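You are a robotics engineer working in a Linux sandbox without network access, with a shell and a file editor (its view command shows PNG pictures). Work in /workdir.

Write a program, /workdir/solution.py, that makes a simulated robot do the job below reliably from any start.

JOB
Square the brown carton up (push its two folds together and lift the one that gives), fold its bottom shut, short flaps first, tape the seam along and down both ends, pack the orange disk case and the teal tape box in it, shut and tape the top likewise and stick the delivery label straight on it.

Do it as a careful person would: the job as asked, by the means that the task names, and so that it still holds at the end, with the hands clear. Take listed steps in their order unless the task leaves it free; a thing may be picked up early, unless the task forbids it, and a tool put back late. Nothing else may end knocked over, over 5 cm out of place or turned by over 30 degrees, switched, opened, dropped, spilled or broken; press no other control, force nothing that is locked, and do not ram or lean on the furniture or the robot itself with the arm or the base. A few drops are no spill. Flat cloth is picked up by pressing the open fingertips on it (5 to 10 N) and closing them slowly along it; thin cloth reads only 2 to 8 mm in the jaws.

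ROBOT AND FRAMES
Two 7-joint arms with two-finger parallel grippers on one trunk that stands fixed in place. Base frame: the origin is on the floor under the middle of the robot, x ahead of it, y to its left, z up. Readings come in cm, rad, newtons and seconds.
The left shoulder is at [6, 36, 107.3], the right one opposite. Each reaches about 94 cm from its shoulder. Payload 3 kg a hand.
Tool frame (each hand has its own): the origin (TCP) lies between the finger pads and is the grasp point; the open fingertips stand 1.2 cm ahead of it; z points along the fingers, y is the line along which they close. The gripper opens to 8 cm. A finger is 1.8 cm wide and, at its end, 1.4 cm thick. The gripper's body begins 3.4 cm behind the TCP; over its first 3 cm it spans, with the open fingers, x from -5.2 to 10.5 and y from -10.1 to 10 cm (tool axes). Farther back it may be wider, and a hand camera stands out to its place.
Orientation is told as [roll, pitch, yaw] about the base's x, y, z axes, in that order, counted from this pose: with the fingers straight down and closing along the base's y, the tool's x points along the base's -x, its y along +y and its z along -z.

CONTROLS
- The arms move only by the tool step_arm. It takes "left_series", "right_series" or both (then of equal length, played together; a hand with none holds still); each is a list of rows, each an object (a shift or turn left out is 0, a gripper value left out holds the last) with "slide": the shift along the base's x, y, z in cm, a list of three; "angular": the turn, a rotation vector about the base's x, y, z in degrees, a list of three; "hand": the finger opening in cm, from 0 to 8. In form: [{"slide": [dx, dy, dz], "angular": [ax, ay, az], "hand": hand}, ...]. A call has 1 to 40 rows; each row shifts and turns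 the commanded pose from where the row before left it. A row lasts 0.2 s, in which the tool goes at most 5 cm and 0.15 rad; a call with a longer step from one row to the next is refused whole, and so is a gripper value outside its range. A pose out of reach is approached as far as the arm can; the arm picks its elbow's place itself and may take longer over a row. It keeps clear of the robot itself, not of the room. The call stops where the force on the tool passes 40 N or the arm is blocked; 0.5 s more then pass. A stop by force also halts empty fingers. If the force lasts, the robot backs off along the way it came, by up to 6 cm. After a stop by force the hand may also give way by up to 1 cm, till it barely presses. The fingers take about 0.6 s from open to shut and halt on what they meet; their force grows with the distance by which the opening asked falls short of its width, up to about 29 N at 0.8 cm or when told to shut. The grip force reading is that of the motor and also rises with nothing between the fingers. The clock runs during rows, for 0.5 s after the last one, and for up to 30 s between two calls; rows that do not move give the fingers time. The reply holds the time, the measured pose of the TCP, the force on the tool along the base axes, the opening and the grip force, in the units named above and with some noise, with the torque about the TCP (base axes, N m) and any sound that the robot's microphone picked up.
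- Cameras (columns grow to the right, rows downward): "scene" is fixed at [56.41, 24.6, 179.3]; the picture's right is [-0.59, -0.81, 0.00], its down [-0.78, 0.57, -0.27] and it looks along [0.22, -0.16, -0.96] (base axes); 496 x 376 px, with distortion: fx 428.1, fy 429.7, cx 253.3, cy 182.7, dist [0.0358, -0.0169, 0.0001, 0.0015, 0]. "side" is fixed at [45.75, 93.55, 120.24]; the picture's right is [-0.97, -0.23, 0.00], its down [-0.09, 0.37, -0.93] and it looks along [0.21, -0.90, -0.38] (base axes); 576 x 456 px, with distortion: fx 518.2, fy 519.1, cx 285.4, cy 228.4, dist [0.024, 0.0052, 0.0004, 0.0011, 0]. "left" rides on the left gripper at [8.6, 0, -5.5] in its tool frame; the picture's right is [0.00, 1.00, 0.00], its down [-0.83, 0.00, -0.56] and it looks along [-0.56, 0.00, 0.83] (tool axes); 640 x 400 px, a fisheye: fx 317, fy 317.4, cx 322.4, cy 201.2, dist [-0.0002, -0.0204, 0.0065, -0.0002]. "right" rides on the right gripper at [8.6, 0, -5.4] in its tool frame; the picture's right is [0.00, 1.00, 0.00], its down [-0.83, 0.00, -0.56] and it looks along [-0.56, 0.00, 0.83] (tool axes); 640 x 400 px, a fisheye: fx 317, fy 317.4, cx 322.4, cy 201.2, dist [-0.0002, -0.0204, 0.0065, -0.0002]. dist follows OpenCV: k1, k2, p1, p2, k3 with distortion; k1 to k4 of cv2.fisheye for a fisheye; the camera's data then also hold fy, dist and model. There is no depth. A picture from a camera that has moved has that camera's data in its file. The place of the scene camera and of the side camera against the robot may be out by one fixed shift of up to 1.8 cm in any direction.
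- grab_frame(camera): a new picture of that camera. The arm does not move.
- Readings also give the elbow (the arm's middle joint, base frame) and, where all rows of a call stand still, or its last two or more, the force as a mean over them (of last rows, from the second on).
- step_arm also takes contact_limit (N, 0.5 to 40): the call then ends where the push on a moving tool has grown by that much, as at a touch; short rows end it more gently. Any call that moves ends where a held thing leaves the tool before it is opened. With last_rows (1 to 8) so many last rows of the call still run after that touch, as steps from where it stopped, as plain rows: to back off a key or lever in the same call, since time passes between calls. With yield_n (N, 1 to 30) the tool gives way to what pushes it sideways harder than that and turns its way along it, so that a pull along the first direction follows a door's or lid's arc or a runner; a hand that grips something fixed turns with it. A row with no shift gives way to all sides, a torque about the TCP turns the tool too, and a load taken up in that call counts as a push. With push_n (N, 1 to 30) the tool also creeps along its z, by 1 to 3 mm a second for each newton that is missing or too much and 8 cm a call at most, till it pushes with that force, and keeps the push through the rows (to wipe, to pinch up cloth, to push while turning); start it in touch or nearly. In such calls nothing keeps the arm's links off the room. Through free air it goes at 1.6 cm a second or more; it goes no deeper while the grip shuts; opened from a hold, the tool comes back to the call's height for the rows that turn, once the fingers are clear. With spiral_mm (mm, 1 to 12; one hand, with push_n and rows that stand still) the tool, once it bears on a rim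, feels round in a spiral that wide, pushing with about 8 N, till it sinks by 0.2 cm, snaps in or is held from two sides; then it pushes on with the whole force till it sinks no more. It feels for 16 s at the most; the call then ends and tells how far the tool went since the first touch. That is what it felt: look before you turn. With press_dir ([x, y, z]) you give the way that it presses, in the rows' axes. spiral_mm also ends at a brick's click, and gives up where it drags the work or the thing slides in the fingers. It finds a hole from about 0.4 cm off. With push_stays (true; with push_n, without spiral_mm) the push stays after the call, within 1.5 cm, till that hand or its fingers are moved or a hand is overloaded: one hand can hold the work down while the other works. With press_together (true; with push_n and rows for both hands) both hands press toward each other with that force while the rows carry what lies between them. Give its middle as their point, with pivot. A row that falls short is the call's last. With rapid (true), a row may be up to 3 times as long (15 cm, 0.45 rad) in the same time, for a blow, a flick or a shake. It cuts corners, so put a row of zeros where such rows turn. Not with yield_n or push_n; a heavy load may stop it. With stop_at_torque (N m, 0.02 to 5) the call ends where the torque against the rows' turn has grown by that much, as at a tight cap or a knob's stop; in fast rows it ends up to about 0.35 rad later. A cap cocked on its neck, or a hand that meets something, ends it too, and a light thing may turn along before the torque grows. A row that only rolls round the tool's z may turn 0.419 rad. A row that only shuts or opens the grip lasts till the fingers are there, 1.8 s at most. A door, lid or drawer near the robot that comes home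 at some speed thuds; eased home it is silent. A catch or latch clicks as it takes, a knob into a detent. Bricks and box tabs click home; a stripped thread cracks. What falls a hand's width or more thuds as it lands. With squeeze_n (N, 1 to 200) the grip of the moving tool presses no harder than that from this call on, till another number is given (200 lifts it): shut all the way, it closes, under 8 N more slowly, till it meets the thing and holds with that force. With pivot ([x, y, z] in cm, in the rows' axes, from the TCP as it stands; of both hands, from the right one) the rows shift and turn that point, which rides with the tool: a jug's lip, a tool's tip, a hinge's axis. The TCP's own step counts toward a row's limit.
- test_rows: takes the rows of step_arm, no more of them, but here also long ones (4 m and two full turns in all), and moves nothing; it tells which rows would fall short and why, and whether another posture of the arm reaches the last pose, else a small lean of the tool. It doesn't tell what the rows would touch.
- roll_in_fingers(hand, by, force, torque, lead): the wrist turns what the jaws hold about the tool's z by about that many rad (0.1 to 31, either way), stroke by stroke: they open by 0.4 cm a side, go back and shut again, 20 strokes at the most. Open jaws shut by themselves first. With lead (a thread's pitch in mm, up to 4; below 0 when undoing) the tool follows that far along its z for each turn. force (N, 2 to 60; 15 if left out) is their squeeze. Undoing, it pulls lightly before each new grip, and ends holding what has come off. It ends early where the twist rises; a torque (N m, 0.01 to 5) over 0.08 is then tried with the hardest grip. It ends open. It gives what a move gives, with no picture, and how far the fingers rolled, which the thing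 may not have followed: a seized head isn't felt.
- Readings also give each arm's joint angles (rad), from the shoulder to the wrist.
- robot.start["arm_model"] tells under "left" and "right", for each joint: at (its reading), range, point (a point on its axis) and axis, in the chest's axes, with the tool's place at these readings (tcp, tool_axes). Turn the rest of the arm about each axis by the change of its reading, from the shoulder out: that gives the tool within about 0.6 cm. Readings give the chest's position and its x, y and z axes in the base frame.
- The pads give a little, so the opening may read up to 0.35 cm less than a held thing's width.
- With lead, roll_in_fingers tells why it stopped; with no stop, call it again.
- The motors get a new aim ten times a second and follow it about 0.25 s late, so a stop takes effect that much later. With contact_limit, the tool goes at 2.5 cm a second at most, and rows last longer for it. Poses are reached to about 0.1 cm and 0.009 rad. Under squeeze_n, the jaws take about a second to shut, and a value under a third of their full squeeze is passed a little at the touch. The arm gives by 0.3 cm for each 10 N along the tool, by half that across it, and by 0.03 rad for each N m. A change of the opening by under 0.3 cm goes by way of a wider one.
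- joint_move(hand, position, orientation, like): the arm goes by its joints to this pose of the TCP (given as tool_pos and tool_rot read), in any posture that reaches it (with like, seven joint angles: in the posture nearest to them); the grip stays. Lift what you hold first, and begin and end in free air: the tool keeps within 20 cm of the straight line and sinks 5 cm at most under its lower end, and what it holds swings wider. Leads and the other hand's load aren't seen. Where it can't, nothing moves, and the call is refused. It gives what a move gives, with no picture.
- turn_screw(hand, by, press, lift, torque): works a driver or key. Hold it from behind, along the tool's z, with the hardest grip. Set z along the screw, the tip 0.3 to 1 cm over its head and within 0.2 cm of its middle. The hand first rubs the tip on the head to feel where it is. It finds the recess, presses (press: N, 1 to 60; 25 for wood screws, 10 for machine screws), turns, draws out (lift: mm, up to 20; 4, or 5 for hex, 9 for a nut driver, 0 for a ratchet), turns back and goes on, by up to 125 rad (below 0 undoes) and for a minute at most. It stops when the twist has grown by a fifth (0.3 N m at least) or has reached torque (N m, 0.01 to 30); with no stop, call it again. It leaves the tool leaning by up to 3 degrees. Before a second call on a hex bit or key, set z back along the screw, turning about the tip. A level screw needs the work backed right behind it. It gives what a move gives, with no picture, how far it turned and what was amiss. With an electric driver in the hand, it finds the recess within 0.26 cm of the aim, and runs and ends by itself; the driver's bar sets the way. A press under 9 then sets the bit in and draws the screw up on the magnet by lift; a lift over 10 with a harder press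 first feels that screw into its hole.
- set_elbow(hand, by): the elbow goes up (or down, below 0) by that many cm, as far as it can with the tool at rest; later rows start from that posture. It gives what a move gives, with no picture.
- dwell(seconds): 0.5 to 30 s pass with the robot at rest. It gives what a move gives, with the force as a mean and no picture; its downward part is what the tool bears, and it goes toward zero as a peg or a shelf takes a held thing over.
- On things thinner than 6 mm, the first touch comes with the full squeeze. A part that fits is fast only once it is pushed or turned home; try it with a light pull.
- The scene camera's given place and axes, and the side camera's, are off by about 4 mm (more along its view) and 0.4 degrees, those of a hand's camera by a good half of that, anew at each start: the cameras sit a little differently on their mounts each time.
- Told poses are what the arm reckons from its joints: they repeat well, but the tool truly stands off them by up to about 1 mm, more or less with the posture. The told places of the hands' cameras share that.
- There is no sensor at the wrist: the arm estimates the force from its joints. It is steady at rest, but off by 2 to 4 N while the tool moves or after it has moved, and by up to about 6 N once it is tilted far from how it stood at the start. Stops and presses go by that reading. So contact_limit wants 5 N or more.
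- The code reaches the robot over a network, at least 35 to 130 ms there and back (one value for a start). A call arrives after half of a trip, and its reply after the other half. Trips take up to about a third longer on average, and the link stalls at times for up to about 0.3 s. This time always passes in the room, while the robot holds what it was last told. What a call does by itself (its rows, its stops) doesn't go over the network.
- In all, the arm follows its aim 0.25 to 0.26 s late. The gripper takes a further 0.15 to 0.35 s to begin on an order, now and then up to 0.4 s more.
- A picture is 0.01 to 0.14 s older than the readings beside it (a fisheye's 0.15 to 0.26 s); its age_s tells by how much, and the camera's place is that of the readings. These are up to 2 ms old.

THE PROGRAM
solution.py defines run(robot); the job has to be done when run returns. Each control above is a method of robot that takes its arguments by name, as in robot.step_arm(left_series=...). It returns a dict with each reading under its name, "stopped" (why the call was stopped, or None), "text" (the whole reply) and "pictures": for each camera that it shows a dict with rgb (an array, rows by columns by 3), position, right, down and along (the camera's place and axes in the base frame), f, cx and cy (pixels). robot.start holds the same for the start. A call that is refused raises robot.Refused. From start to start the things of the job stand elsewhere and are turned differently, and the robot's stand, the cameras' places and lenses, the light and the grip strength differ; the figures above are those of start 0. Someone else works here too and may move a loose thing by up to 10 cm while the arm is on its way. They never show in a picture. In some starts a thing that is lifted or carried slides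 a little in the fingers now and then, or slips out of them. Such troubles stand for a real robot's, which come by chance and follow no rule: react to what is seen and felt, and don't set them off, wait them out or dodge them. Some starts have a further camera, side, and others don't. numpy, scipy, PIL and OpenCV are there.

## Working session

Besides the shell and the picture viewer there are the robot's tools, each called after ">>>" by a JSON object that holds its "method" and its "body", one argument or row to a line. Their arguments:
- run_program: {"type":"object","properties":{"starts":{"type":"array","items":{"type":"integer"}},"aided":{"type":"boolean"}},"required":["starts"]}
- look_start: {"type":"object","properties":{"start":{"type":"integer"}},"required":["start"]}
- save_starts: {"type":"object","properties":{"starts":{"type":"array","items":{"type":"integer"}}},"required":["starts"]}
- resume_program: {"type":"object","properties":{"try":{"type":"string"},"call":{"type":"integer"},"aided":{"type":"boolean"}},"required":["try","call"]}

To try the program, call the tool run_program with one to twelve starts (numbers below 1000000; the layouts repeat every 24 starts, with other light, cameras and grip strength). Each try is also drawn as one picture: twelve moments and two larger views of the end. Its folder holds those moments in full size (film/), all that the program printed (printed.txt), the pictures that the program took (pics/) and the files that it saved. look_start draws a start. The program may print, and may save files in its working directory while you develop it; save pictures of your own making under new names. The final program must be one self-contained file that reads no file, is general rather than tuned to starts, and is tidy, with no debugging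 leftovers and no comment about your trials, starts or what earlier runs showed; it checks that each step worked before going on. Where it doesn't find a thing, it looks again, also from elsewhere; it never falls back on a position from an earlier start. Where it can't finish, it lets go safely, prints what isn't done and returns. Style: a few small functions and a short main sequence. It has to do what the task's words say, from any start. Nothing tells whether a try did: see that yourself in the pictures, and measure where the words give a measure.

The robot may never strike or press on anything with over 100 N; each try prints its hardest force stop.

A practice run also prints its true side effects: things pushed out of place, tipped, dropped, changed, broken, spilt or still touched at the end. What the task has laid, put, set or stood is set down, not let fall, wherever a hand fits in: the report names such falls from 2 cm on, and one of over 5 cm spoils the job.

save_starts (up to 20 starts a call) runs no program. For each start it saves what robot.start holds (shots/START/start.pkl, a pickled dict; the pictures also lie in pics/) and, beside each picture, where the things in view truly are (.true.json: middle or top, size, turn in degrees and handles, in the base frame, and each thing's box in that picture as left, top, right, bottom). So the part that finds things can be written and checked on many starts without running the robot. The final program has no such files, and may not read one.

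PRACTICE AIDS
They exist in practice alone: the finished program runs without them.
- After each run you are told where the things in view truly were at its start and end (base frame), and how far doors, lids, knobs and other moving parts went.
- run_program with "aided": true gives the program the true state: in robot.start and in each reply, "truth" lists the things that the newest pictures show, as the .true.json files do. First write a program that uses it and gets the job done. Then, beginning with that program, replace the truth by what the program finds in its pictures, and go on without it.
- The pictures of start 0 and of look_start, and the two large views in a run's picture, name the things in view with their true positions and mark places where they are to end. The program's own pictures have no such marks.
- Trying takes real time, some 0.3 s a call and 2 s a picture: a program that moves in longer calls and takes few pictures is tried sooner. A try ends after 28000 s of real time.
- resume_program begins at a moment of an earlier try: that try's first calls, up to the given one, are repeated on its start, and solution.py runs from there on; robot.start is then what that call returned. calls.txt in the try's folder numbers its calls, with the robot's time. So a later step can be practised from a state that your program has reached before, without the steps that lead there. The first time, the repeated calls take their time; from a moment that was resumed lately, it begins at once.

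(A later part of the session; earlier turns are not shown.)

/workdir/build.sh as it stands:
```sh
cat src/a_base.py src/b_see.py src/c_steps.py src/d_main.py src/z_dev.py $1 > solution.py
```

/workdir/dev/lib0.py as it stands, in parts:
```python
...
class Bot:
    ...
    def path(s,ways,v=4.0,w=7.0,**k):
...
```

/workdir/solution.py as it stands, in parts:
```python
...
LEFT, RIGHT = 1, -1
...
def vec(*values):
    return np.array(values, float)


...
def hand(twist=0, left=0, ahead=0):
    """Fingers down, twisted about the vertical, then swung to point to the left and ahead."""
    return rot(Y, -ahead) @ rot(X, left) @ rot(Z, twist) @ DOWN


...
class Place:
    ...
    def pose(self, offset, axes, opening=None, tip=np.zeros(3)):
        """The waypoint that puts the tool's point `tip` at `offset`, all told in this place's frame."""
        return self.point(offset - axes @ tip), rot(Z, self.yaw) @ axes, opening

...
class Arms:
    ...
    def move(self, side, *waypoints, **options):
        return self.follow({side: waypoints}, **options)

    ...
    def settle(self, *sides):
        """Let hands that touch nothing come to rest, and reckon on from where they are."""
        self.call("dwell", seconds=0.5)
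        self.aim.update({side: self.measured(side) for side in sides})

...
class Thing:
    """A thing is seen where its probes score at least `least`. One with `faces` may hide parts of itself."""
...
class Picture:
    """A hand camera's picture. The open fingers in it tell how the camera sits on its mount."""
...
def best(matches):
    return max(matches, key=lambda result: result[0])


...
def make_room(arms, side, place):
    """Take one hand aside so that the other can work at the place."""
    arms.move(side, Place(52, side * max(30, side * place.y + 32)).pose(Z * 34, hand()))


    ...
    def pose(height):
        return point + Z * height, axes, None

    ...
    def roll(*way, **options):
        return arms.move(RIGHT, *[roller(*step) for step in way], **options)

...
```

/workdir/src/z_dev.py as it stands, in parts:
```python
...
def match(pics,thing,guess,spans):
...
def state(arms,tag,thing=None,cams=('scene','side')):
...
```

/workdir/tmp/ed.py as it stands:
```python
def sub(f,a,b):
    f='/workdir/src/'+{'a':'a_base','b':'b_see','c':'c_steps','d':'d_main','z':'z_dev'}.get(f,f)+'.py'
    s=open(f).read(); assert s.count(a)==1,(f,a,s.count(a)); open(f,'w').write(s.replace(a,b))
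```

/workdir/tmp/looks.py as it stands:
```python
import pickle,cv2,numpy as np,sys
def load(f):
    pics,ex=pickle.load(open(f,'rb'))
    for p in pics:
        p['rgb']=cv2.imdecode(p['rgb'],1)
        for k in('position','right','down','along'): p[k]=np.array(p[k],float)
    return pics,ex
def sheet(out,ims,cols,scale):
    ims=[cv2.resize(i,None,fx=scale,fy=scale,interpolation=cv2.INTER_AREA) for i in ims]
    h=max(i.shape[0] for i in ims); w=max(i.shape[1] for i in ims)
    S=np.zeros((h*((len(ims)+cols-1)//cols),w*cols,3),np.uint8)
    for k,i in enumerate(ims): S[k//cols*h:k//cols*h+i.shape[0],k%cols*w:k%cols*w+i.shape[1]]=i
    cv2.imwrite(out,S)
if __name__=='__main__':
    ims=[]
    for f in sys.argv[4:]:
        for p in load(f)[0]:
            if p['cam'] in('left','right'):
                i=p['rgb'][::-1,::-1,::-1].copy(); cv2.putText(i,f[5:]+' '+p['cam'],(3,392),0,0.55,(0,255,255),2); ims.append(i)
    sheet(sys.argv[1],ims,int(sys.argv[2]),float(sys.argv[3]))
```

View /workdir/tmp/o.png

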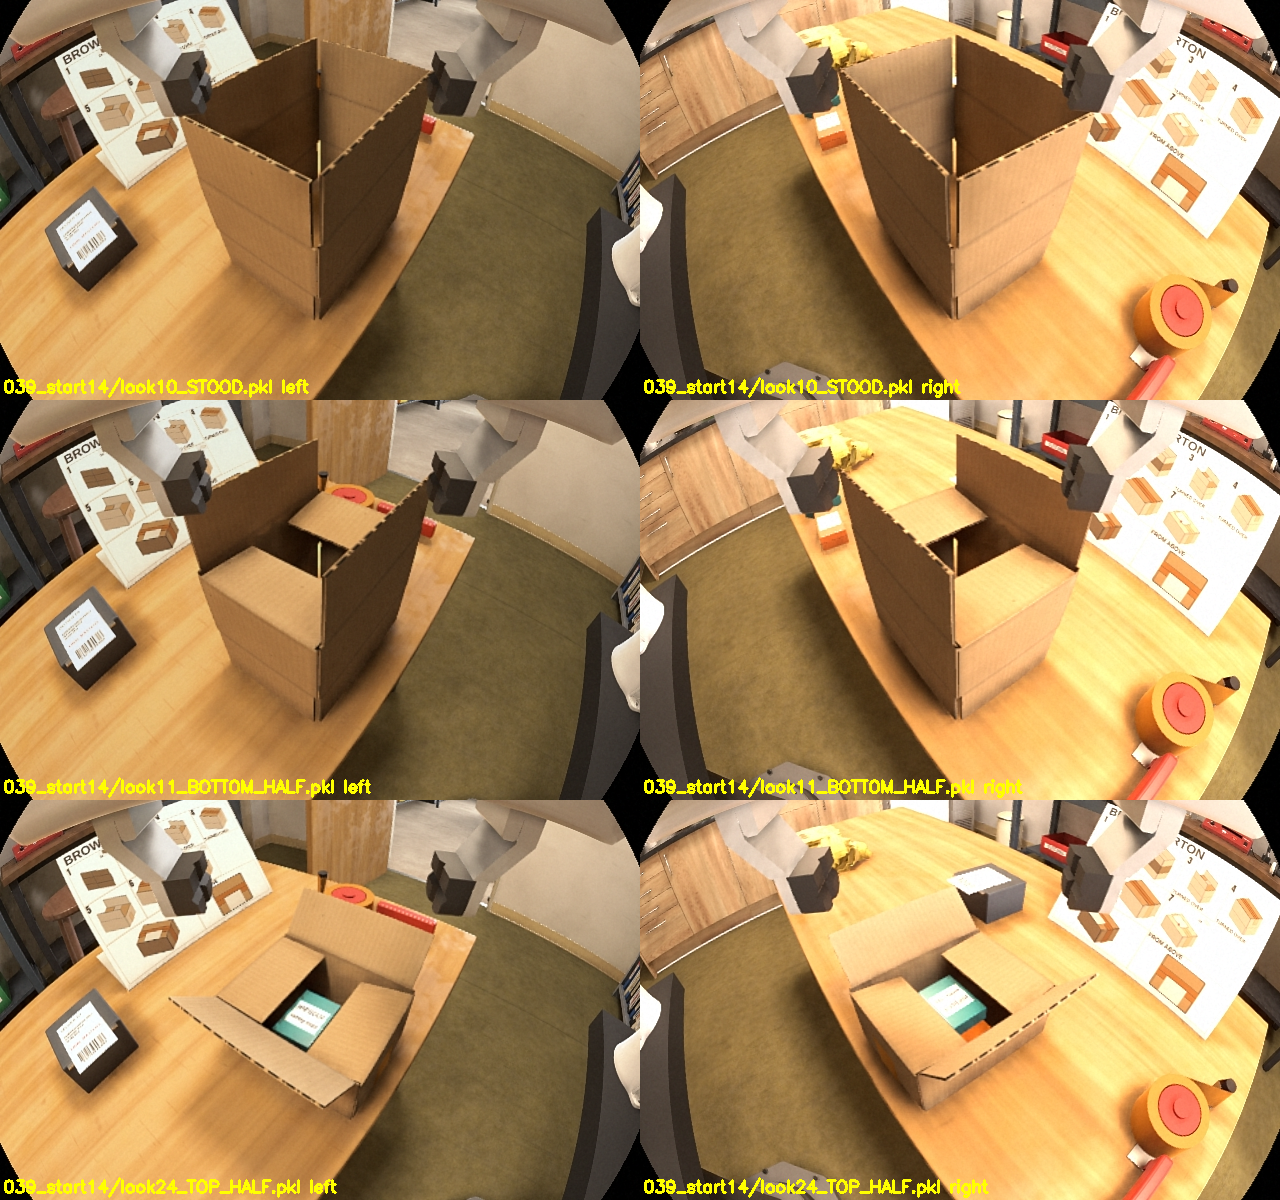

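```bash
cd /workdir && for d in runs/0[12]*; do echo $d $(stat -c %y $d/solution.py | cut -c12-19) $(stat -c %y $d/printed.txt | cut -c12-19) $(wc -l < $d/calls.txt); done | tail -22
python3 - <<'E'
import sys; sys.path.append('/workdir/tmp')
from ed import sub
sub('b','Thing("carton", top, 0.48,','Thing("carton", top, 0.42,')
sub('b','''        score, thing, place = best(match(pictures, *guess, (12, 12, 45)) for guess in guesses)
''','''        matches = [match(pictures, *guess, (12, 12, 45)) for guess in guesses]
        score, thing, place = matches[0] if matches[0][0] > best(matches)[0] - 0.04 else best(matches)
''')
sub('c','(wall + 1, -4.6, 0), step=3','(wall + 1, -5.8, 0), step=3')
sub('c','roll((wall - 1.5, -4.6, 0),','roll((wall - 1.5, -5.8, 0),')
sub('c','(-13, 0.5, 50), (-13, -0.9, 58), step=0.8)','(-13, 0.5, 55), (-13, -0.9, 68), step=0.8)')
sub('c','roll((0.9 - wall, -0.9, 58), (1.2 - wall, -4.6, 58), step=0.4)','roll((0.9 - wall, -0.9, 68), (1.1 - wall, -5.8, 68), step=0.4)')
sub('c','roll((0.6 - wall, -4.6, 40), step','roll((0.6 - wall, -5.8, 40), step')
sub('c','roll((-wall - 3, -4.6, 40),','roll((-wall - 3, -5.8, 40),')
E
cat >> src/z_dev.py <<'E'
INSPECT=[0]
def inspect(arms,box,top):
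    INSPECT[0]+=1; ps=[]
    try:
        make_room(arms,RIGHT,box)
        arms.move(LEFT,box.pose(vec(-17,0,top+12),hand()),box.pose(vec(-17,0,top+4),hand())); arms.settle(LEFT); ps.append(Picture(arms,LEFT))
        arms.move(LEFT,box.pose(vec(-17,0,top+14),hand())); make_room(arms,LEFT,box)
        arms.move(RIGHT,box.pose(vec(12,-5,top+14),hand(160)),box.pose(vec(15,-2,top+5),hand(160))); arms.settle(RIGHT); ps.append(Picture(arms,RIGHT))
        arms.move(RIGHT,box.pose(vec(12,-5,top+14),hand(160))); make_room(arms,RIGHT,box)
    except Failed as e: print('inspect',e)
    pickle.dump(([{**p.data,'position':p.position,'told':p.data['position'],'cam':p.cam,'tool':p.tool,'rgb':cv2.imencode('.png',p.data['rgb'])[1]} for p in ps],
            dict(found=vars(box),top=top)),open(f"ends{INSPECT[0]}.pkl",'wb'))
_reached=reached
def reached(arms,scene,state,goal=None):
    r=_reached(arms,scene,state,goal)
    if sys._getframe(1).f_code.co_name=='tape': inspect(arms,scene.box,state.height)
    return r
E
sh build.sh; python3 -c "import solution"; rm -f looks.txt moves.txt
```

```text
runs/012_start14 19:47:21 19:49:17 35
runs/013_start14 19:52:32 19:55:09 68
runs/014_start14 19:57:15 19:58:51 67
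runs/015_start14 20:03:29 20:05:45 91
runs/016_start14 20:08:29 20:11:17 115
runs/017_start14 20:14:26 20:17:54 127
runs/018_start14 20:21:05 20:25:40 130
runs/019_start14 20:28:22 20:32:42 140
runs/020_start14 20:42:51 20:48:56 178
runs/021_start14 20:50:49 20:53:56 167
runs/022_start14 20:55:55 20:59:13 215
runs/023_start14 21:00:49 21:03:58 230
runs/024_start14 21:09:06 21:11:56 235
runs/025_start14 21:13:41 21:14:29 256
runs/026_start14 21:17:20 21:18:26 282
runs/027_start1 21:33:45 21:35:04 30
runs/027_start6 21:33:46 21:34:42 14
runs/027_start7 21:33:46 21:34:04 12
runs/028_start1 21:49:23 21:51:14 38
runs/028_start14 21:49:22 21:50:28 20
runs/029_start1 21:53:11 21:53:58 12
runs/029_start14 21:53:11 21:54:11 20
```

>>> {"method": "run_program", "body": {
  "starts": [0,6,7,18],
  "aided": true
}}

```text
start 0: the program ran to its end; ended at 680 s after 308 calls; force stops 1, the hardest at 40 N; side effects: none; picture: runs/040_start0/film.png
truly, at the start (base frame, cm): brown carton middle [73.2, 9.9, 75.2], turned -125.0 degrees; orange disk case middle [58.1, 30.1, 76.7], turned 95.0 degrees; brown carton inside top [69.7, 12.3, 82.8], turned -125.0 degrees; teal tape box middle [72.7, 38.5, 76.2], turned -149.0 degrees; delivery label middle [89.5, 28.2, 82.5], turned -103.0 degrees; brown carton right bottom flap middle [56.1, -0.2, 75.4], turned to -0.0 degrees (shut 90.0, open 0.0); brown carton back bottom flap middle [57.5, 2.5, 76.1], turned to 0.0 degrees (shut 90.0, open 0.0); brown carton back wall middle [64.6, -2.4, 76.1], turned to 178.0 degrees (shut 90.0, open 0.0); brown carton back top flap middle [71.7, -7.4, 76.1], turned to 0.0 degrees (shut 90.0, open 0.0); brown carton front bottom flap middle [66.1, 14.8, 75.2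], turned to 0.0 degrees (shut 90.0, open 0.0); brown carton left bottom flap middle [68.1, 17.1, 75.8], turned to 0.0 degrees (shut 90.0, open 0.0); brown carton left wall middle [74.9, 12.4, 75.8], turned to 2.0 degrees (shut 90.0, open 0.0)
truly, at the end (base frame, cm): brown carton middle [66.3, -6.1, 87.4], turned 4.0 degrees; orange disk case middle [58.9, 41.5, 76.7], turned 94.0 degrees; brown carton inside top [65.8, 1.5, 91.6], turned 4.0 degrees; teal tape box middle [59.3, 54.4, 76.2], turned -148.0 degrees; delivery label middle [89.5, 28.2, 82.5], turned -103.0 degrees; brown carton right bottom flap middle [73.0, 2.1, 91.3], turned to 97.2 degrees (shut 90.0, open 0.0); brown carton front bottom flap middle [66.0, -2.3, 92.2], turned to 90.5 degrees (shut 90.0, open 0.0); brown carton back bottom flap middle [66.2, 5.4, 92.2], turned to 90.5 degrees (shut 90.0, open 0.0); brown carton right wall middle [76.8, 2.2, 87.4], turned to 87.4 degrees (shut 90.0, open 0.0); brown carton left bottom flap middle [59.2, 1.0, 91.2], turned to 98.9 degrees (shut 90.0, open 0.0); brown carton back wall middle [66.0, 9.2, 87.4], turned to 92.6 degrees (shut 90.0, open 0.0); brown carton right top flap middle [76.8, 2.2, 79.2], turned to -0.0 degrees (shut 90.0, open 0.0); brown carton left wall middle [55.5, 0.9, 87.4], turned to 87.4 degrees (shut 90.0, open 0.0); brown carton front top flap middle [66.3, -6.1, 78.8], turned to 0.9 degrees (shut 90.0, open 0.0); brown carton back top flap middle [66.0, 9.2, 78.8], turned to 0.6 degrees (shut 90.0, open 0.0); brown carton left top flap middle [55.5, 0.9, 79.2], turned to 0.0 degrees (shut 90.0, open 0.0)
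truly, parts that move: brown carton right bottom flap turns from 90 (shut) to 0 (open) degrees: -0 at the start, -0 to 163.8 on the way, 97.2 at the end; brown carton back bottom flap turns from 90 (shut) to 0 (open) degrees: 0 at the start, 0 to 90.5 on the way, 90.5 at the end; brown carton back wall turns from 90 (shut) to 0 (open) degrees: 178 at the start, 45 to 178 on the way, 92.6 at the end; brown carton back top flap turns from 90 (shut) to 0 (open) degrees: 0 at the start, -0.4 to 1.2 on the way, 0.6 at the end; brown carton front bottom flap turns from 90 (shut) to 0 (open) degrees: 0 at the start, -2 to 90.5 on the way, 90.5 at the end; brown carton left bottom flap turns from 90 (shut) to 0 (open) degrees: 0 at the start, 0 to 166.7 on the way, 98.9 at the end; brown carton left wall turns from 90 (shut) to 0 (open) degrees: 2 at the start, 2 to 135 on the way, 87.4 at the end; brown carton right top flap turns from 90 (shut) to 0 (open) degrees: -0 at the start, -0 to -0 on the way, -0 at the end
slide: stopped in row 13 (left hand): the force on the tool passed its limit at 40 N (the readings are from after the stop); the commanded pose is now the measured one
   at #17 ['slide:459', 'move:152']
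tape_seam: by its sound, the tape did not run from end to end
   at #192 ['tape_seam:637']
   REACH inspect 972 ['right hand out of reach, approached as far as the arm can: row 24 (row 24: the arm is stretched; short by 0.6 cm and 0.035 rad)']
inspect a hand fell short of its pose
tape_seam: by its sound, the tape did not run from end to end
   at #240 ['tape_seam:637']
   REACH inspect 972 ['right hand out of reach, approached as far as the arm can: row 24 (row 24: the arm is stretched; short by 1.3 cm and 0.087 rad)']
inspect a hand fell short of its pose
tape_seam: by its sound, the tape did not run from end to end
   at #288 ['tape_seam:637']
   REACH inspect 972 ['right hand out of reach, approached as far as the arm can: row 24 (row 24: the arm is stretched; short by 1.7 cm and 0.122 rad)']
inspect a hand fell short of its pose
Stopped: the seam is not taped from end to end. Not done: tape the bottom, pack the case and the tape box, fold the top shut, tape the top, stick the label on.
   at #306 []
   REACH back_off 441 ['right hand out of reach, approached as far as the arm can: row 1 (row 1: the arm is stretched; short by 0.8 cm and 0.0 rad)']

start 6: the program ran to its end; ended at 944 s after 399 calls; force stops 0; side effects: none; picture: runs/040_start6/film.png
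truly, at the start (base frame, cm): brown carton middle [63.7, -25.6, 75.2], turned -90.0 degrees; orange disk case middle [63.6, -2.3, 76.7], turned -152.0 degrees; brown carton inside top [59.5, -25.6, 82.8], turned -90.0 degrees; teal tape box middle [78.0, 4.1, 76.2], turned -118.0 degrees; delivery label middle [89.6, -5.3, 82.5], turned -70.0 degrees; brown carton back bottom flap middle [55.2, -40.7, 76.1], turned to 0.0 degrees (shut 90.0, open 0.0); brown carton front bottom flap middle [55.1, -25.7, 75.2], turned to 0.0 degrees (shut 90.0, open 0.0); brown carton left bottom flap middle [55.4, -22.7, 75.8], turned to 0.0 degrees (shut 90.0, open 0.0); brown carton right bottom flap middle [55.6, -43.7, 75.4], turned to -0.0 degrees (shut 90.0, open 0.0); brown carton back wall middle [63.8, -40.6, 76.1], turned to 178.0 degrees (shut 90.0, open 0.0); brown carton left wall middle [63.7, -22.6, 75.8], turned to 2.0 degrees (shut 90.0, open 0.0); brown carton right wall middle [63.9, -43.6, 75.4], turned to 2.0 degrees (shut 90.0, open 0.0); brown carton back top flap middle [72.5, -40.5, 76.1], turned to 0.0 degrees (shut 90.0, open 0.0); brown carton front top flap middle [72.4, -25.5, 75.2], turned to 0.0 degrees (shut 90.0, open 0.0); brown carton left top flap middle [71.9, -22.5, 75.8], turned to 0.0 degrees (shut 90.0, open 0.0); brown carton right top flap middle [72.1, -43.5, 75.4], turned to -0.0 degrees (shut 90.0, open 0.0)
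truly, at the end (base frame, cm): brown carton middle [67.9, -14.6, 80.0], turned -176.0 degrees; orange disk case middle [67.1, -6.2, 77.0], turned -176.0 degrees; brown carton inside top [67.4, -7.0, 75.8], turned -176.0 degrees; teal tape box middle [67.1, -5.9, 79.9], turned -177.0 degrees; delivery label middle [89.6, -5.3, 82.5], turned -70.0 degrees; brown carton front top flap middle [67.6, -10.8, 84.8], turned to 90.5 degrees (shut 90.0, open 0.0); brown carton right top flap middle [60.2, -7.3, 84.0], turned to 96.5 degrees (shut 90.0, open 0.0); yellow t-shirt middle [73.3, 48.0, 78.0], its own corners (two of the hem, then the upper outer ends) [[65.6, 50.1, 75.2], [72.2, 45.1, 75.5], [72.1, 39.4, 75.1], [67.8, 56.9, 75.1]], the middle of its top edge [83.2, 45.5, 75.9], 18% lying open
truly, parts that move: brown carton back bottom flap turns from 90 (shut) to 0 (open) degrees: 0 at the start, 0 to 90.5 on the way, 90 at the end; brown carton front bottom flap turns from 90 (shut) to 0 (open) degrees: 0 at the start, -2 to 90.5 on the way, 90 at the end; brown carton left bottom flap turns from 90 (shut) to 0 (open) degrees: 0 at the start, 0 to 163.9 on the way, 94 at the end; brown carton right bottom flap turns from 90 (shut) to 0 (open) degrees: -0 at the start, -0 to 164.5 on the way, 94.3 at the end; brown carton back wall turns from 90 (shut) to 0 (open) degrees: 178 at the start, 45 to 178 on the way, 92.6 at the end; brown carton left wall turns from 90 (shut) to 0 (open) degrees: 2 at the start, 2 to 135 on the way, 87.4 at the end; brown carton right wall turns from 90 (shut) to 0 (open) degrees: 2 at the start, 2 to 135 on the way, 87.4 at the end; brown carton back top flap turns from 90 (shut) to 0 (open) degrees: 0 at the start, -96.8 to 90.5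 on the way, 90.5 at the end
tape_seam: by its sound, the tape did not run from end to end
   at #271 ['tape_seam:637']
tape_seam: by its sound, the tape did not run from end to end
   at #323 ['tape_seam:637']
tape_seam: by its sound, the tape did not run from end to end
   at #375 ['tape_seam:637']
Stopped: the seam is not taped from end to end. Not done: tape the top, stick the label on.
   at #397 []

start 7: the program ran to its end; ended at 438 s after 222 calls; force stops 1, the hardest at 40 N; side effects: none; picture: runs/040_start7/film.png
truly, at the start (base frame, cm): brown carton middle [74.8, -3.1, 75.2], turned -101.0 degrees; orange disk case middle [80.4, 36.3, 76.7], turned 29.0 degrees; brown carton inside top [70.7, -2.3, 82.8], turned -101.0 degrees; teal tape box middle [67.7, 19.4, 76.2], turned -76.0 degrees; delivery label middle [92.5, 28.5, 82.5], turned -81.0 degrees; brown carton back bottom flap middle [63.4, -16.1, 76.1], turned to 0.0 degrees (shut 90.0, open 0.0); brown carton right bottom flap middle [63.2, -19.1, 75.4], turned to -0.0 degrees (shut 90.0, open 0.0); brown carton front bottom flap middle [66.4, -1.4, 75.2], turned to 0.0 degrees (shut 90.0, open 0.0); brown carton back wall middle [71.9, -17.8, 76.1], turned to 178.0 degrees (shut 90.0, open 0.0); brown carton left bottom flap middle [67.4, 1.5, 75.8], turned to 0.0 degrees (shut 90.0, open 0.0); brown carton left wall middle [75.4, -0.2, 75.8], turned to 2.0 degrees (shut 90.0, open 0.0); brown carton back top flap middle [80.3, -19.5, 76.1], turned to 0.0 degrees (shut 90.0, open 0.0); brown carton front top flap middle [83.3, -4.8, 75.2], turned to 0.0 degrees (shut 90.0, open 0.0); brown carton left top flap middle [83.5, -1.8, 75.8], turned to 0.0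 degrees (shut 90.0, open 0.0); red tape gun middle [86.8, -32.6, 77.9], turned 0.0 degrees
truly, at the end (base frame, cm): brown carton middle [68.1, -10.1, 87.4], turned 0.0 degrees; orange disk case middle [63.7, 48.5, 76.7], turned 29.0 degrees; brown carton inside top [68.1, -2.4, 91.6], turned 0.0 degrees; teal tape box middle [63.9, 34.5, 76.2], turned -73.0 degrees; delivery label middle [92.5, 28.5, 82.5], turned -81.0 degrees; brown carton front bottom flap middle [68.1, -7.0, 94.5], turned to 53.2 degrees (shut 90.0, open 0.0); brown carton right bottom flap middle [75.4, -2.3, 91.3], turned to 97.1 degrees (shut 90.0, open 0.0); brown carton back bottom flap middle [68.8, 2.2, 94.5], turned to 53.2 degrees (shut 90.0, open 0.0); brown carton right wall middle [79.1, -2.4, 87.4], turned to 87.4 degrees (shut 90.0, open 0.0); brown carton left bottom flap middle [61.6, -2.5, 91.3], turned to 97.1 degrees (shut 90.0, open 0.0); brown carton back wall middle [68.8, 5.3, 87.4], turned to 92.6 degrees (shut 90.0, open 0.0); brown carton right top flap middle [79.1, -2.4, 79.2], turned to -0.0 degrees (shut 90.0, open 0.0); brown carton left wall middle [57.8, -2.3, 87.4], turned to 87.4 degrees (shut 90.0, open 0.0); brown carton front top flap middle [68.1, -10.0, 78.8], turned to 1.0 degrees (shut 90.0, open 0.0); brown carton back top flap middle [68.8, 5.2, 78.8], turned to 1.4 degrees (shut 90.0, open 0.0); brown carton left top flap middle [57.8, -2.3, 79.2], turned to -0.0 degrees (shut 90.0, open 0.0)
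truly, parts that move: brown carton back bottom flap turns from 90 (shut) to 0 (open) degrees: 0 at the start, 0 to 90.5 on the way, 53.2 at the end; brown carton right bottom flap turns from 90 (shut) to 0 (open) degrees: -0 at the start, -0 to 163.7 on the way, 97.1 at the end; brown carton front bottom flap turns from 90 (shut) to 0 (open) degrees: 0 at the start, -2 to 90.5 on the way, 53.2 at the end; brown carton back wall turns from 90 (shut) to 0 (open) degrees: 178 at the start, 45 to 178 on the way, 92.6 at the end; brown carton left bottom flap turns from 90 (shut) to 0 (open) degrees: 0 at the start, 0 to 163.8 on the way, 97.1 at the end; brown carton left wall turns from 90 (shut) to 0 (open) degrees: 2 at the start, 2 to 135 on the way, 87.4 at the end; brown carton back top flap turns from 90 (shut) to 0 (open) degrees: 0 at the start, 0 to 1.4 on the way, 1.4 at the end; brown carton front top flap turns from 90 (shut) to 0 (open) degrees: 0 at the start, 0 to 1.9 on the way, 1 at the end
slide: stopped in row 16 (left hand): the force on the tool passed its limit at 40 N (the readings are from after the stop); the commanded pose is now the measured one
   at #28 ['slide:459', 'move:152']
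   REACH run_tape 611 ['right hand out of reach, approached as far as the arm can: row 7 (row 7: the arm is stretched; short by 0.8 cm and 0.105 rad)']
tape_seam: a hand fell short of its pose
   at #130 ['tape_seam:637', 'run_tape:611', 'roll:601', 'move:152']
   REACH back_off 441 ['right hand out of reach, approached as far as the arm can: row 1 (row 1: the arm is stretched; short by 0.8 cm and 0.0 rad)']
   REACH inspect 972 ['right hand out of reach, approached as far as the arm can: row 23 (row 23: the arm is stretched; short by 1.7 cm and 0.122 rad)']
inspect a hand fell short of its pose
   REACH run_tape 611 ['right hand out of reach, approached as far as the arm can: row 5 (row 5: the arm is stretched; short by 0.8 cm and 0.105 rad)']
tape_seam: a hand fell short of its pose
   at #166 ['tape_seam:637', 'run_tape:611', 'roll:601', 'move:152']
   REACH back_off 441 ['right hand out of reach, approached as far as the arm can: row 1 (row 1: the arm is stretched; short by 0.8 cm and 0.0 rad)']
   REACH inspect 972 ['right hand out of reach, approached as far as the arm can: row 22 (row 22: the arm is stretched; short by 0.4 cm and 0.017 rad)']
inspect a hand fell short of its pose
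   REACH run_tape 611 ['right hand out of reach, approached as far as the arm can: row 3 (row 3: the arm is stretched; short by 0.5 cm and 0.052 rad)']
tape_seam: a hand fell short of its pose
   at #202 ['tape_seam:637', 'run_tape:611', 'roll:601', 'move:152']
   REACH back_off 441 ['right hand out of reach, approached as far as the arm can: row 1 (row 1: the arm is stretched; short by 0.8 cm and 0.0 rad)']
   REACH inspect 972 ['right hand out of reach, approached as far as the arm can: row 23 (row 23: the arm is stretched; short by 1.7 cm and 0.122 rad)']
inspect a hand fell short of its pose
Stopped: the seam is not taped from end to end. Not done: tape the bottom, pack the case and the tape box, fold the top shut, tape the top, stick the label on.
   at #220 []
   REACH back_off 441 ['right hand out of reach, approached as far as the arm can: row 1 (row 1: the arm is stretched; short by 0.8 cm and 0.0 rad)']

start 18: the program ran to its end; ended at 246 s after 124 calls; force stops 4, the hardest at 40 N; side effects: none; picture: runs/040_start18/film.png
truly, at the start (base frame, cm): brown carton middle [65.9, -9.1, 75.2], turned -80.0 degrees; orange disk case middle [74.2, 8.9, 76.7], turned 116.0 degrees; brown carton inside top [61.8, -9.8, 82.8], turned -80.0 degrees; teal tape box middle [68.0, 22.8, 76.2], turned -166.0 degrees; delivery label middle [91.4, 7.6, 82.5], turned -76.0 degrees; brown carton back bottom flap middle [60.1, -25.4, 76.1], turned to 0.0 degrees (shut 90.0, open 0.0); brown carton right bottom flap middle [61.0, -28.3, 75.4], turned to -0.0 degrees (shut 90.0, open 0.0); brown carton back wall middle [68.6, -23.8, 76.1], turned to 178.0 degrees (shut 90.0, open 0.0); brown carton right wall middle [69.1, -26.8, 75.4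], turned to 2.0 degrees (shut 90.0, open 0.0); brown carton front bottom flap middle [57.4, -10.6, 75.2], turned to 0.0 degrees (shut 90.0, open 0.0); brown carton left bottom flap middle [57.3, -7.6, 75.8], turned to 0.0 degrees (shut 90.0, open 0.0); brown carton left wall middle [65.4, -6.1, 75.8], turned to 2.0 degrees (shut 90.0, open 0.0); brown carton back top flap middle [77.1, -22.3, 76.1], turned to 0.0 degrees (shut 90.0, open 0.0); brown carton right top flap middle [77.2, -25.3, 75.4], turned to -0.0 degrees (shut 90.0, open 0.0); brown carton front top flap middle [74.4, -7.5, 75.2], turned to 0.0 degrees (shut 90.0, open 0.0); brown carton left top flap middle [73.5, -4.6, 75.8], turned to 0.0 degrees (shut 90.0, open 0.0)
truly, at the end (base frame, cm): brown carton middle [67.4, -1.2, 75.2], turned -84.0 degrees; orange disk case middle [64.1, 28.5, 76.7], turned 108.0 degrees; brown carton inside top [63.2, -1.6, 82.8], turned -84.0 degrees; teal tape box middle [64.5, 37.5, 76.2], turned -167.0 degrees; delivery label middle [91.4, 7.6, 82.5], turned -76.0 degrees; brown carton back bottom flap middle [58.7, -1.5, 90.5], turned to 0.0 degrees (shut 90.0, open 0.0); brown carton back wall middle [67.3, -0.6, 90.5], turned to 87.8 degrees (shut 90.0, open 0.0); brown carton left bottom flap middle [58.1, 8.9, 82.9], turned to 0.0 degrees (shut 90.0, open 0.0); brown carton right bottom flap middle [60.2, -12.4, 82.9], turned to -0.0 degrees (shut 90.0, open 0.0); brown carton back top flap middle [75.9, 0.2, 90.5], turned to 0.0 degrees (shut 90.0, open 0.0); brown carton left wall middle [66.3, 9.7, 82.9], turned to 92.2 degrees (shut 90.0, open 0.0); brown carton right wall middle [68.4, -11.5, 82.9], turned to 92.2 degrees (shut 90.0, open 0.0);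 brown carton left top flap middle [74.5, 10.5, 82.9], turned to 0.0 degrees (shut 90.0, open 0.0); brown carton right top flap middle [76.6, -10.7, 82.9], turned to -0.0 degrees (shut 90.0, open 0.0); brown carton front bottom flap middle [58.8, -2.1, 75.2], turned to 0.2 degrees (shut 90.0, open 0.0); brown carton front top flap middle [76.0, -0.4, 75.2], turned to 0.1 degrees (shut 90.0, open 0.0)
truly, parts that move: brown carton back bottom flap turns from 90 (shut) to 0 (open) degrees: 0 at the start, 0 to 0 on the way, 0 at the end; brown carton right bottom flap turns from 90 (shut) to 0 (open) degrees: -0 at the start, -0 to -0 on the way, -0 at the end; brown carton back wall turns from 90 (shut) to 0 (open) degrees: 178 at the start, 45 to 178 on the way, 87.8 at the end; brown carton right wall turns from 90 (shut) to 0 (open) degrees: 2 at the start, 2 to 135 on the way, 92.2 at the end; brown carton front bottom flap turns from 90 (shut) to 0 (open) degrees: 0 at the start, 0 to 0.2 on the way, 0.2 at the end; brown carton left bottom flap turns from 90 (shut) to 0 (open) degrees: 0 at the start, 0 to 0 on the way, 0 at the end; brown carton left wall turns from 90 (shut) to 0 (open) degrees: 2 at the start, 2 to 135 on the way, 92.2 at the end; brown carton back top flap turns from 90 (shut) to 0 (open) degrees: 0 at the start, 0 to 0 on the way, 0 at the end
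slide: stopped in row 19 (left hand): the force on the tool passed its limit at 40 N (the readings are from after the stop); the commanded pose is now the measured one
   at #17 ['slide:459', 'move:152']
slide: the fingertips met nothing
   at #35 []
carry: stopped in row 22 (left hand): the force on the tool passed its limit at 40 N (the readings are from after the stop); the commanded pose is now the measured one
   at #99 ['carry:473', 'both:156']
carry: stopped in row 22 (left hand): the force on the tool passed its limit at 40 N (the readings are from after the stop); the commanded pose is now the measured one
   at #107 ['carry:473', 'both:156']
carry: stopped in row 23 (left hand): the force on the tool passed its limit at 40 N (the readings are from after the stop); the commanded pose is now the measured one
   at #115 ['carry:473', 'both:156']
Stopped: carry did not work. Not done: fold the bottom shut, tape the bottom, pack the case and the tape box, fold the top shut, tape the top, stick the label on.
   at #122 ['fold_bottom:793']
```

```bash
cd /workdir; for s in 0 6 7 18; do d=runs/040_start$s; echo $d $(stat -c %y $d/solution.py | cut -c12-19) $(stat -c %y $d/printed.txt | cut -c12-19); done; for s in 0 18; do echo == $s; cat runs/040_start$s/looks.txt | head -32; done; for s in 0 6; do echo == $s; grep "run_tape:6\(13\|24\|26\)" runs/040_start$s/moves.txt | cut -c1-200; done
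```

```text
runs/040_start0 01:09:43 01:30:40
runs/040_start6 01:09:41 01:34:56
runs/040_start7 01:09:42 01:23:48
runs/040_start18 01:09:44 01:17:10
== 0
1 #4 FLAT 68.9 3.9 -35 s0.39 e -0.0 0.2 -0 z 0.65 th nan 
      GUN 75.4 -28.1 8 s0.55 
      LABEL 89.0 28.1 -13 s0.50 e -0.5 -0.1 0
      CASE 57.8 29.9 -87 s0.36 e -0.3 -0.2 -2
      TAPE_BOX 72.3 38.4 29 s0.53 e -0.4 -0.1 -2
2 #10 GUN 75.7 -28.3 7 s0.53 e -0.1 -0.7 0 z 2.9
3 #13 TAPE_BOX 72.5 38.4 31 s0.70 e -0.2 -0.1 -0 z 1.2
4 #22 TAPE_BOX 65.7 46.6 32 s0.68 e -0.3 -0.1 -0 z 1.2
5 #25 TAPE_BOX 65.7 46.5 32 s0.70 e -0.3 -0.2 -0 z 1.2
6 #33 TAPE_BOX 59.0 54.3 32 s0.71 e -0.3 -0.1 0 z 1.2
7 #36 CASE 58.0 30.3 -86 s0.41 e -0.1 0.2 -1 z 1.7
8 #44 CASE 58.8 41.7 -86 s0.43 e -0.1 0.2 0 z 1.7
9 #49 FLAT 69.0 4.0 -35 s0.37 e 0.0 0.3 0 z 0.62 th 2.0 
10 #59 FLAT 66.6 6.0 -24 s0.35 e 0.0 0.3 0 z 0.62 th 2.0 
11 #69 FLAT 65.8 6.7 -19 s0.37 e -0.0 0.3 0 z 0.62 th 2.0 
12 #79 FLAT 65.5 6.5 -15 s0.37 e -0.1 0.3 0 z 0.63 th 2.0 
13 #89 FLAT 65.6 6.6 -10 s0.36 e -0.1 0.3 0 z 0.64 th 2.0 
14 #99 FLAT 65.2 6.3 -9 s0.29 e -0.1 -0.0 -0 z 0.64 th 2.0 
15 #109 FLAT 65.3 6.9 -5 s0.39 e -0.1 0.3 0 z 0.64 th 2.0 
16 #121 TUBE 66.0 14.5 -5 s0.54 e -0.0 0.3 -1 z 7.87 th 92.2 
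      FLAT 64.8 1.1 -3 s0.09 
17 #131 STOOD 65.0 1.7 -90 s0.75 e -0.1 0.0 -0 z 12.40 th 89.2 
      TUBE 64.0 15.9 0 s0.41 
18 #140 BOTTOM_HALF 64.9 1.7 -90 s0.70 e -0.2 0.0 -0 z 12.40 th 88.2 lb=99 rb=98
      STOOD 65.0 1.7 -90 s0.67 
19 #153 BOTTOM_HALF 65.2 1.4 0 s0.62 e -0.0 -0.2 -0 z 12.40 th 87.4 lb=99 rb=97
      BOTTOM_HALF 59.5 4.3 -88 s0.42 
20 #162 BOTTOM_AJAR 65.2 1.5 -0 s0.61 e -0.0 0.1 -0 z 12.40 th 87.4 Kb=42 fb=42 lb=99 rb=97
      BOTTOM_HALF 65.1 1.2 1 s0.51 
21 #169 GUN 75.7 -28.2 7 s0.46 e -0.1 -0.6 -0 z 2.9
22 #203 BOTTOM_SHUT 65.2 1.3 1 s0.60 e -0.2 -0.2 1 z 12.40 th 87.4 Kb=90 fb=90 lb=99 rb=97
      BOTTOM_AJAR 65.3 1.2 1 s0.54 
== 18
1 #4 FLAT 67.2 -16.1 10 s0.37 e -0.1 0.4 -0 z 0.63 th 2.0 
      GUN 82.9 -43.3 2 s0.49 
      LABEL 91.3 7.6 15 s0.50 e -0.1 0.0 1
      CASE 74.0 8.9 -63 s0.45 e -0.2 0.0 1
      TAPE_BOX 67.8 22.8 13 s0.56 e -0.2 0.0 -1
2 #10 GUN 83.1 -43.5 2 s0.64 e -0.0 -0.5 1 z 2.9
3 #13 TAPE_BOX 67.9 22.9 12 s0.71 e -0.1 0.1 -2 z 1.2
4 #22 TAPE_BOX 58.1 34.5 36 s0.18 e -6.4 -3.0 23 z 1.2
5 #26 TAPE_BOX 64.4 37.5 12 s0.54 e -0.1 0.0 -1 z 1.2
6 #29 TAPE_BOX 65.1 38.2 12 s0.67 e 0.6 0.7 -1 z 1.2
7 #32 CASE 74.1 8.8 -64 s0.56 e -0.1 -0.1 0 z 1.7
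8 #40 CASE 67.9 8.6 -62 s0.51 e -0.1 -0.0 1 z 1.7
9 #43 CASE 68.0 8.6 -62 s0.55 e 0.0 -0.0 1 z 1.7
10 #51 CASE 64.0 26.4 -62 s0.54 e 0.0 0.0 1 z 1.7
11 #56 FLAT 67.2 -16.3 10 s0.39 e -0.1 0.2 0 z 0.62 th 2.0 
12 #66 FLAT 67.7 -9.0 12 s0.38 e -0.0 0.2 0 z 0.62 th 2.0 
13 #76 FLAT 67.9 -8.6 9 s0.38 e -0.1 0.2 0 z 0.62 th 2.0 
14 #86 FLAT 68.2 -8.5 6 s0.39 e -0.0 0.2 0 z 0.62 th 2.0 
15 #98 TUBE 67.5 -0.8 5 s0.55 e 0.1 0.1 -0 z 7.87 th 92.2 
      FLAT 79.5 -14.5 1 s0.06 
16 #106 STOOD 63.0 -2.2 -84 s0.41 e -4.3 -1.3 0 z 7.87 th 92.2 
      TUBE 67.5 -0.8 5 s0.54 
17 #114 STOOD 63.0 -2.0 -85 s0.40 e -4.3 -1.1 -0 z 7.87 th 92.2 
      TUBE 67.5 -0.7 6 s0.54 
18 #122 STOOD 63.0 -1.8 -84 s0.41 e -4.4 -0.8 0 z 7.87 th 92.2 
      TUBE 67.5 -0.8 5 s0.54 
== 0
#181 run_tape:613 t360.6 | l p[57.37 1.46 93.74] F[-2.6 0.0 11.8] o3.88 g0 | r p[78.38 1.03 109.33] F[2.8 -3.7 -6.0] o2.32 g29 rip, rip 
#189 run_tape:624 t391.1 | l p[65.38 7.35 93.87] F[2.4 -1.5 13.6] o7.9 g0 | r p[38.56 1.25 96.44] F[-10.1 -4.3 -4.4] o2.28 g29 rip, rip 
#190 run_tape:626 t396.0 | l p[65.37 7.35 93.87] F[2.5 -2.7 13.7] o7.94 g0 | r p[44.67 1.28 102.69] F[-6.4 -3.1 -2.7] o2.28 g29  
#229 run_tape:613 t478.5 | l p[57.51 1.1 93.72] F[-1.7 -0.3 12.1] o3.95 g0 | r p[78.63 1.28 109.03] F[2.7 -4.4 -5.0] o2.36 g29 rip, rip 
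#237 run_tape:624 t509.1 | l p[65.32 7.05 93.89] F[3.2 -5.2 11.1] o7.9 g0 | r p[38.66 0.52 96.38] F[-9.0 -3.8 -3.3] o2.24 g29 rip, rip 
#238 run_tape:626 t514.1 | l p[65.31 7.04 93.89] F[2.5 -4.4 12.3] o7.9 g0 | r p[44.89 0.66 102.37] F[-3.8 -3.9 -3.7] o2.24 g28  
#277 run_tape:613 t597.5 | l p[57.84 1.0 93.74] F[-2.7 -0.6 15.5] o3.95 g0 | r p[78.86 1.99 109.0] F[1.9 -4.3 -5.5] o2.36 g29 rip 
#285 run_tape:624 t627.7 | l p[65.63 7.33 93.89] F[1.5 -3.3 11.0] o7.94 g0 | r p[38.83 0.1 96.57] F[-8.9 -4.3 -4.2] o2.24 g29 rip, rip 
#286 run_tape:626 t632.6 | l p[65.62 7.34 93.89] F[-1.1 -2.4 10.9] o7.94 g0 | r p[45.02 0.26 102.81] F[-4.2 -4.2 -4.1] o2.24 g29  
== 6
#129 run_tape:613 t282.7 | l p[56.92 -7.74 93.71] F[-6.2 1.5 12.4] o3.96 g0 | r p[78.1 -8.36 109.06] F[6.9 -2.1 -1.5] o2.28 g44 rip, rip 
#137 run_tape:624 t313.8 | l p[65.01 -2.08 93.82] F[0.5 -0.3 6.7] o7.98 g0 | r p[38.44 -7.56 96.48] F[-6.1 -0.1 0.4] o2.18 g44 rip, rip, rip 
#138 run_tape:626 t318.8 | l p[64.98 -2.1 93.82] F[-1.2 0.8 9.3] o7.98 g0 | r p[44.57 -7.65 102.36] F[0.8 0.4 -2.3] o2.18 g44 snap 
#260 run_tape:613 t591.7 | l p[57.01 -7.75 86.29] F[-5.3 0.2 14.5] o3.96 g0 | r p[78.06 -8.26 101.68] F[7.8 2.6 -2.6] o2.3 g44 rip, snap, rip, rip 
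#268 run_tape:624 t622.9 | l p[64.99 -2.1 86.42] F[-1.2 0.0 8.7] o7.99 g0 | r p[38.36 -7.65 89.01] F[-4.7 0.4 -1.0] o2.18 g44 rip, rip, rip, snap, rip 
#269 run_tape:626 t627.9 | l p[64.97 -2.1 86.42] F[-1.1 1.4 8.2] o7.99 g0 | r p[44.6 -7.64 94.96] F[-2.2 0.0 -2.3] o2.18 g44 snap 
#312 run_tape:613 t720.5 | l p[57.86 -7.8 86.33] F[-3.6 0.8 12.3] o4.02 g0 | r p[78.94 -7.41 101.92] F[7.5 -0.6 -0.6] o2.31 g44 rip, snap, rip, rip 
#320 run_tape:624 t751.7 | l p[65.54 -1.75 86.42] F[-1.3 -0.3 7.9] o7.99 g0 | r p[39.23 -8.42 88.97] F[-7.5 0.1 -1.1] o2.18 g44 rip, rip, snap, rip 
#321 run_tape:626 t756.7 | l p[65.49 -1.77 86.41] F[-1.7 -2.5 8.2] o7.99 g0 | r p[45.38 -8.23 94.97] F[-2.1 0.2 -1.5] o2.2 g44 snap 
#364 run_tape:613 t852.5 | l p[58.49 -7.97 86.3] F[-6.2 1.7 13.3] o4.0 g0 | r p[79.68 -6.95 101.85] F[8.5 2.1 -2.5] o2.31 g44 rip, snap, rip, rip 
#372 run_tape:624 t883.7 | l p[66.2 -1.71 86.43] F[-1.3 -0.9 7.3] o7.99 g0 | r p[39.8 -9.03 89.12] F[-7.6 0.1 -1.2] o2.18 g44 rip, rip, snap, rip 
#373 run_tape:626 t888.7 | l p[66.19 -1.71 86.43] F[-2.2 -1.9 7.4] o7.99 g0 | r p[45.99 -8.89 95.07] F[-1.1 -0.8 -3.2] o2.18 g44 snap 
```

```bash
cd /workdir && python3 tmp/looks.py tmp/o.png 2 1 runs/040_start6/ends1.pkl runs/040_start6/ends2.pkl runs/040_start0/ends1.pkl
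```

```text
(no output)
```

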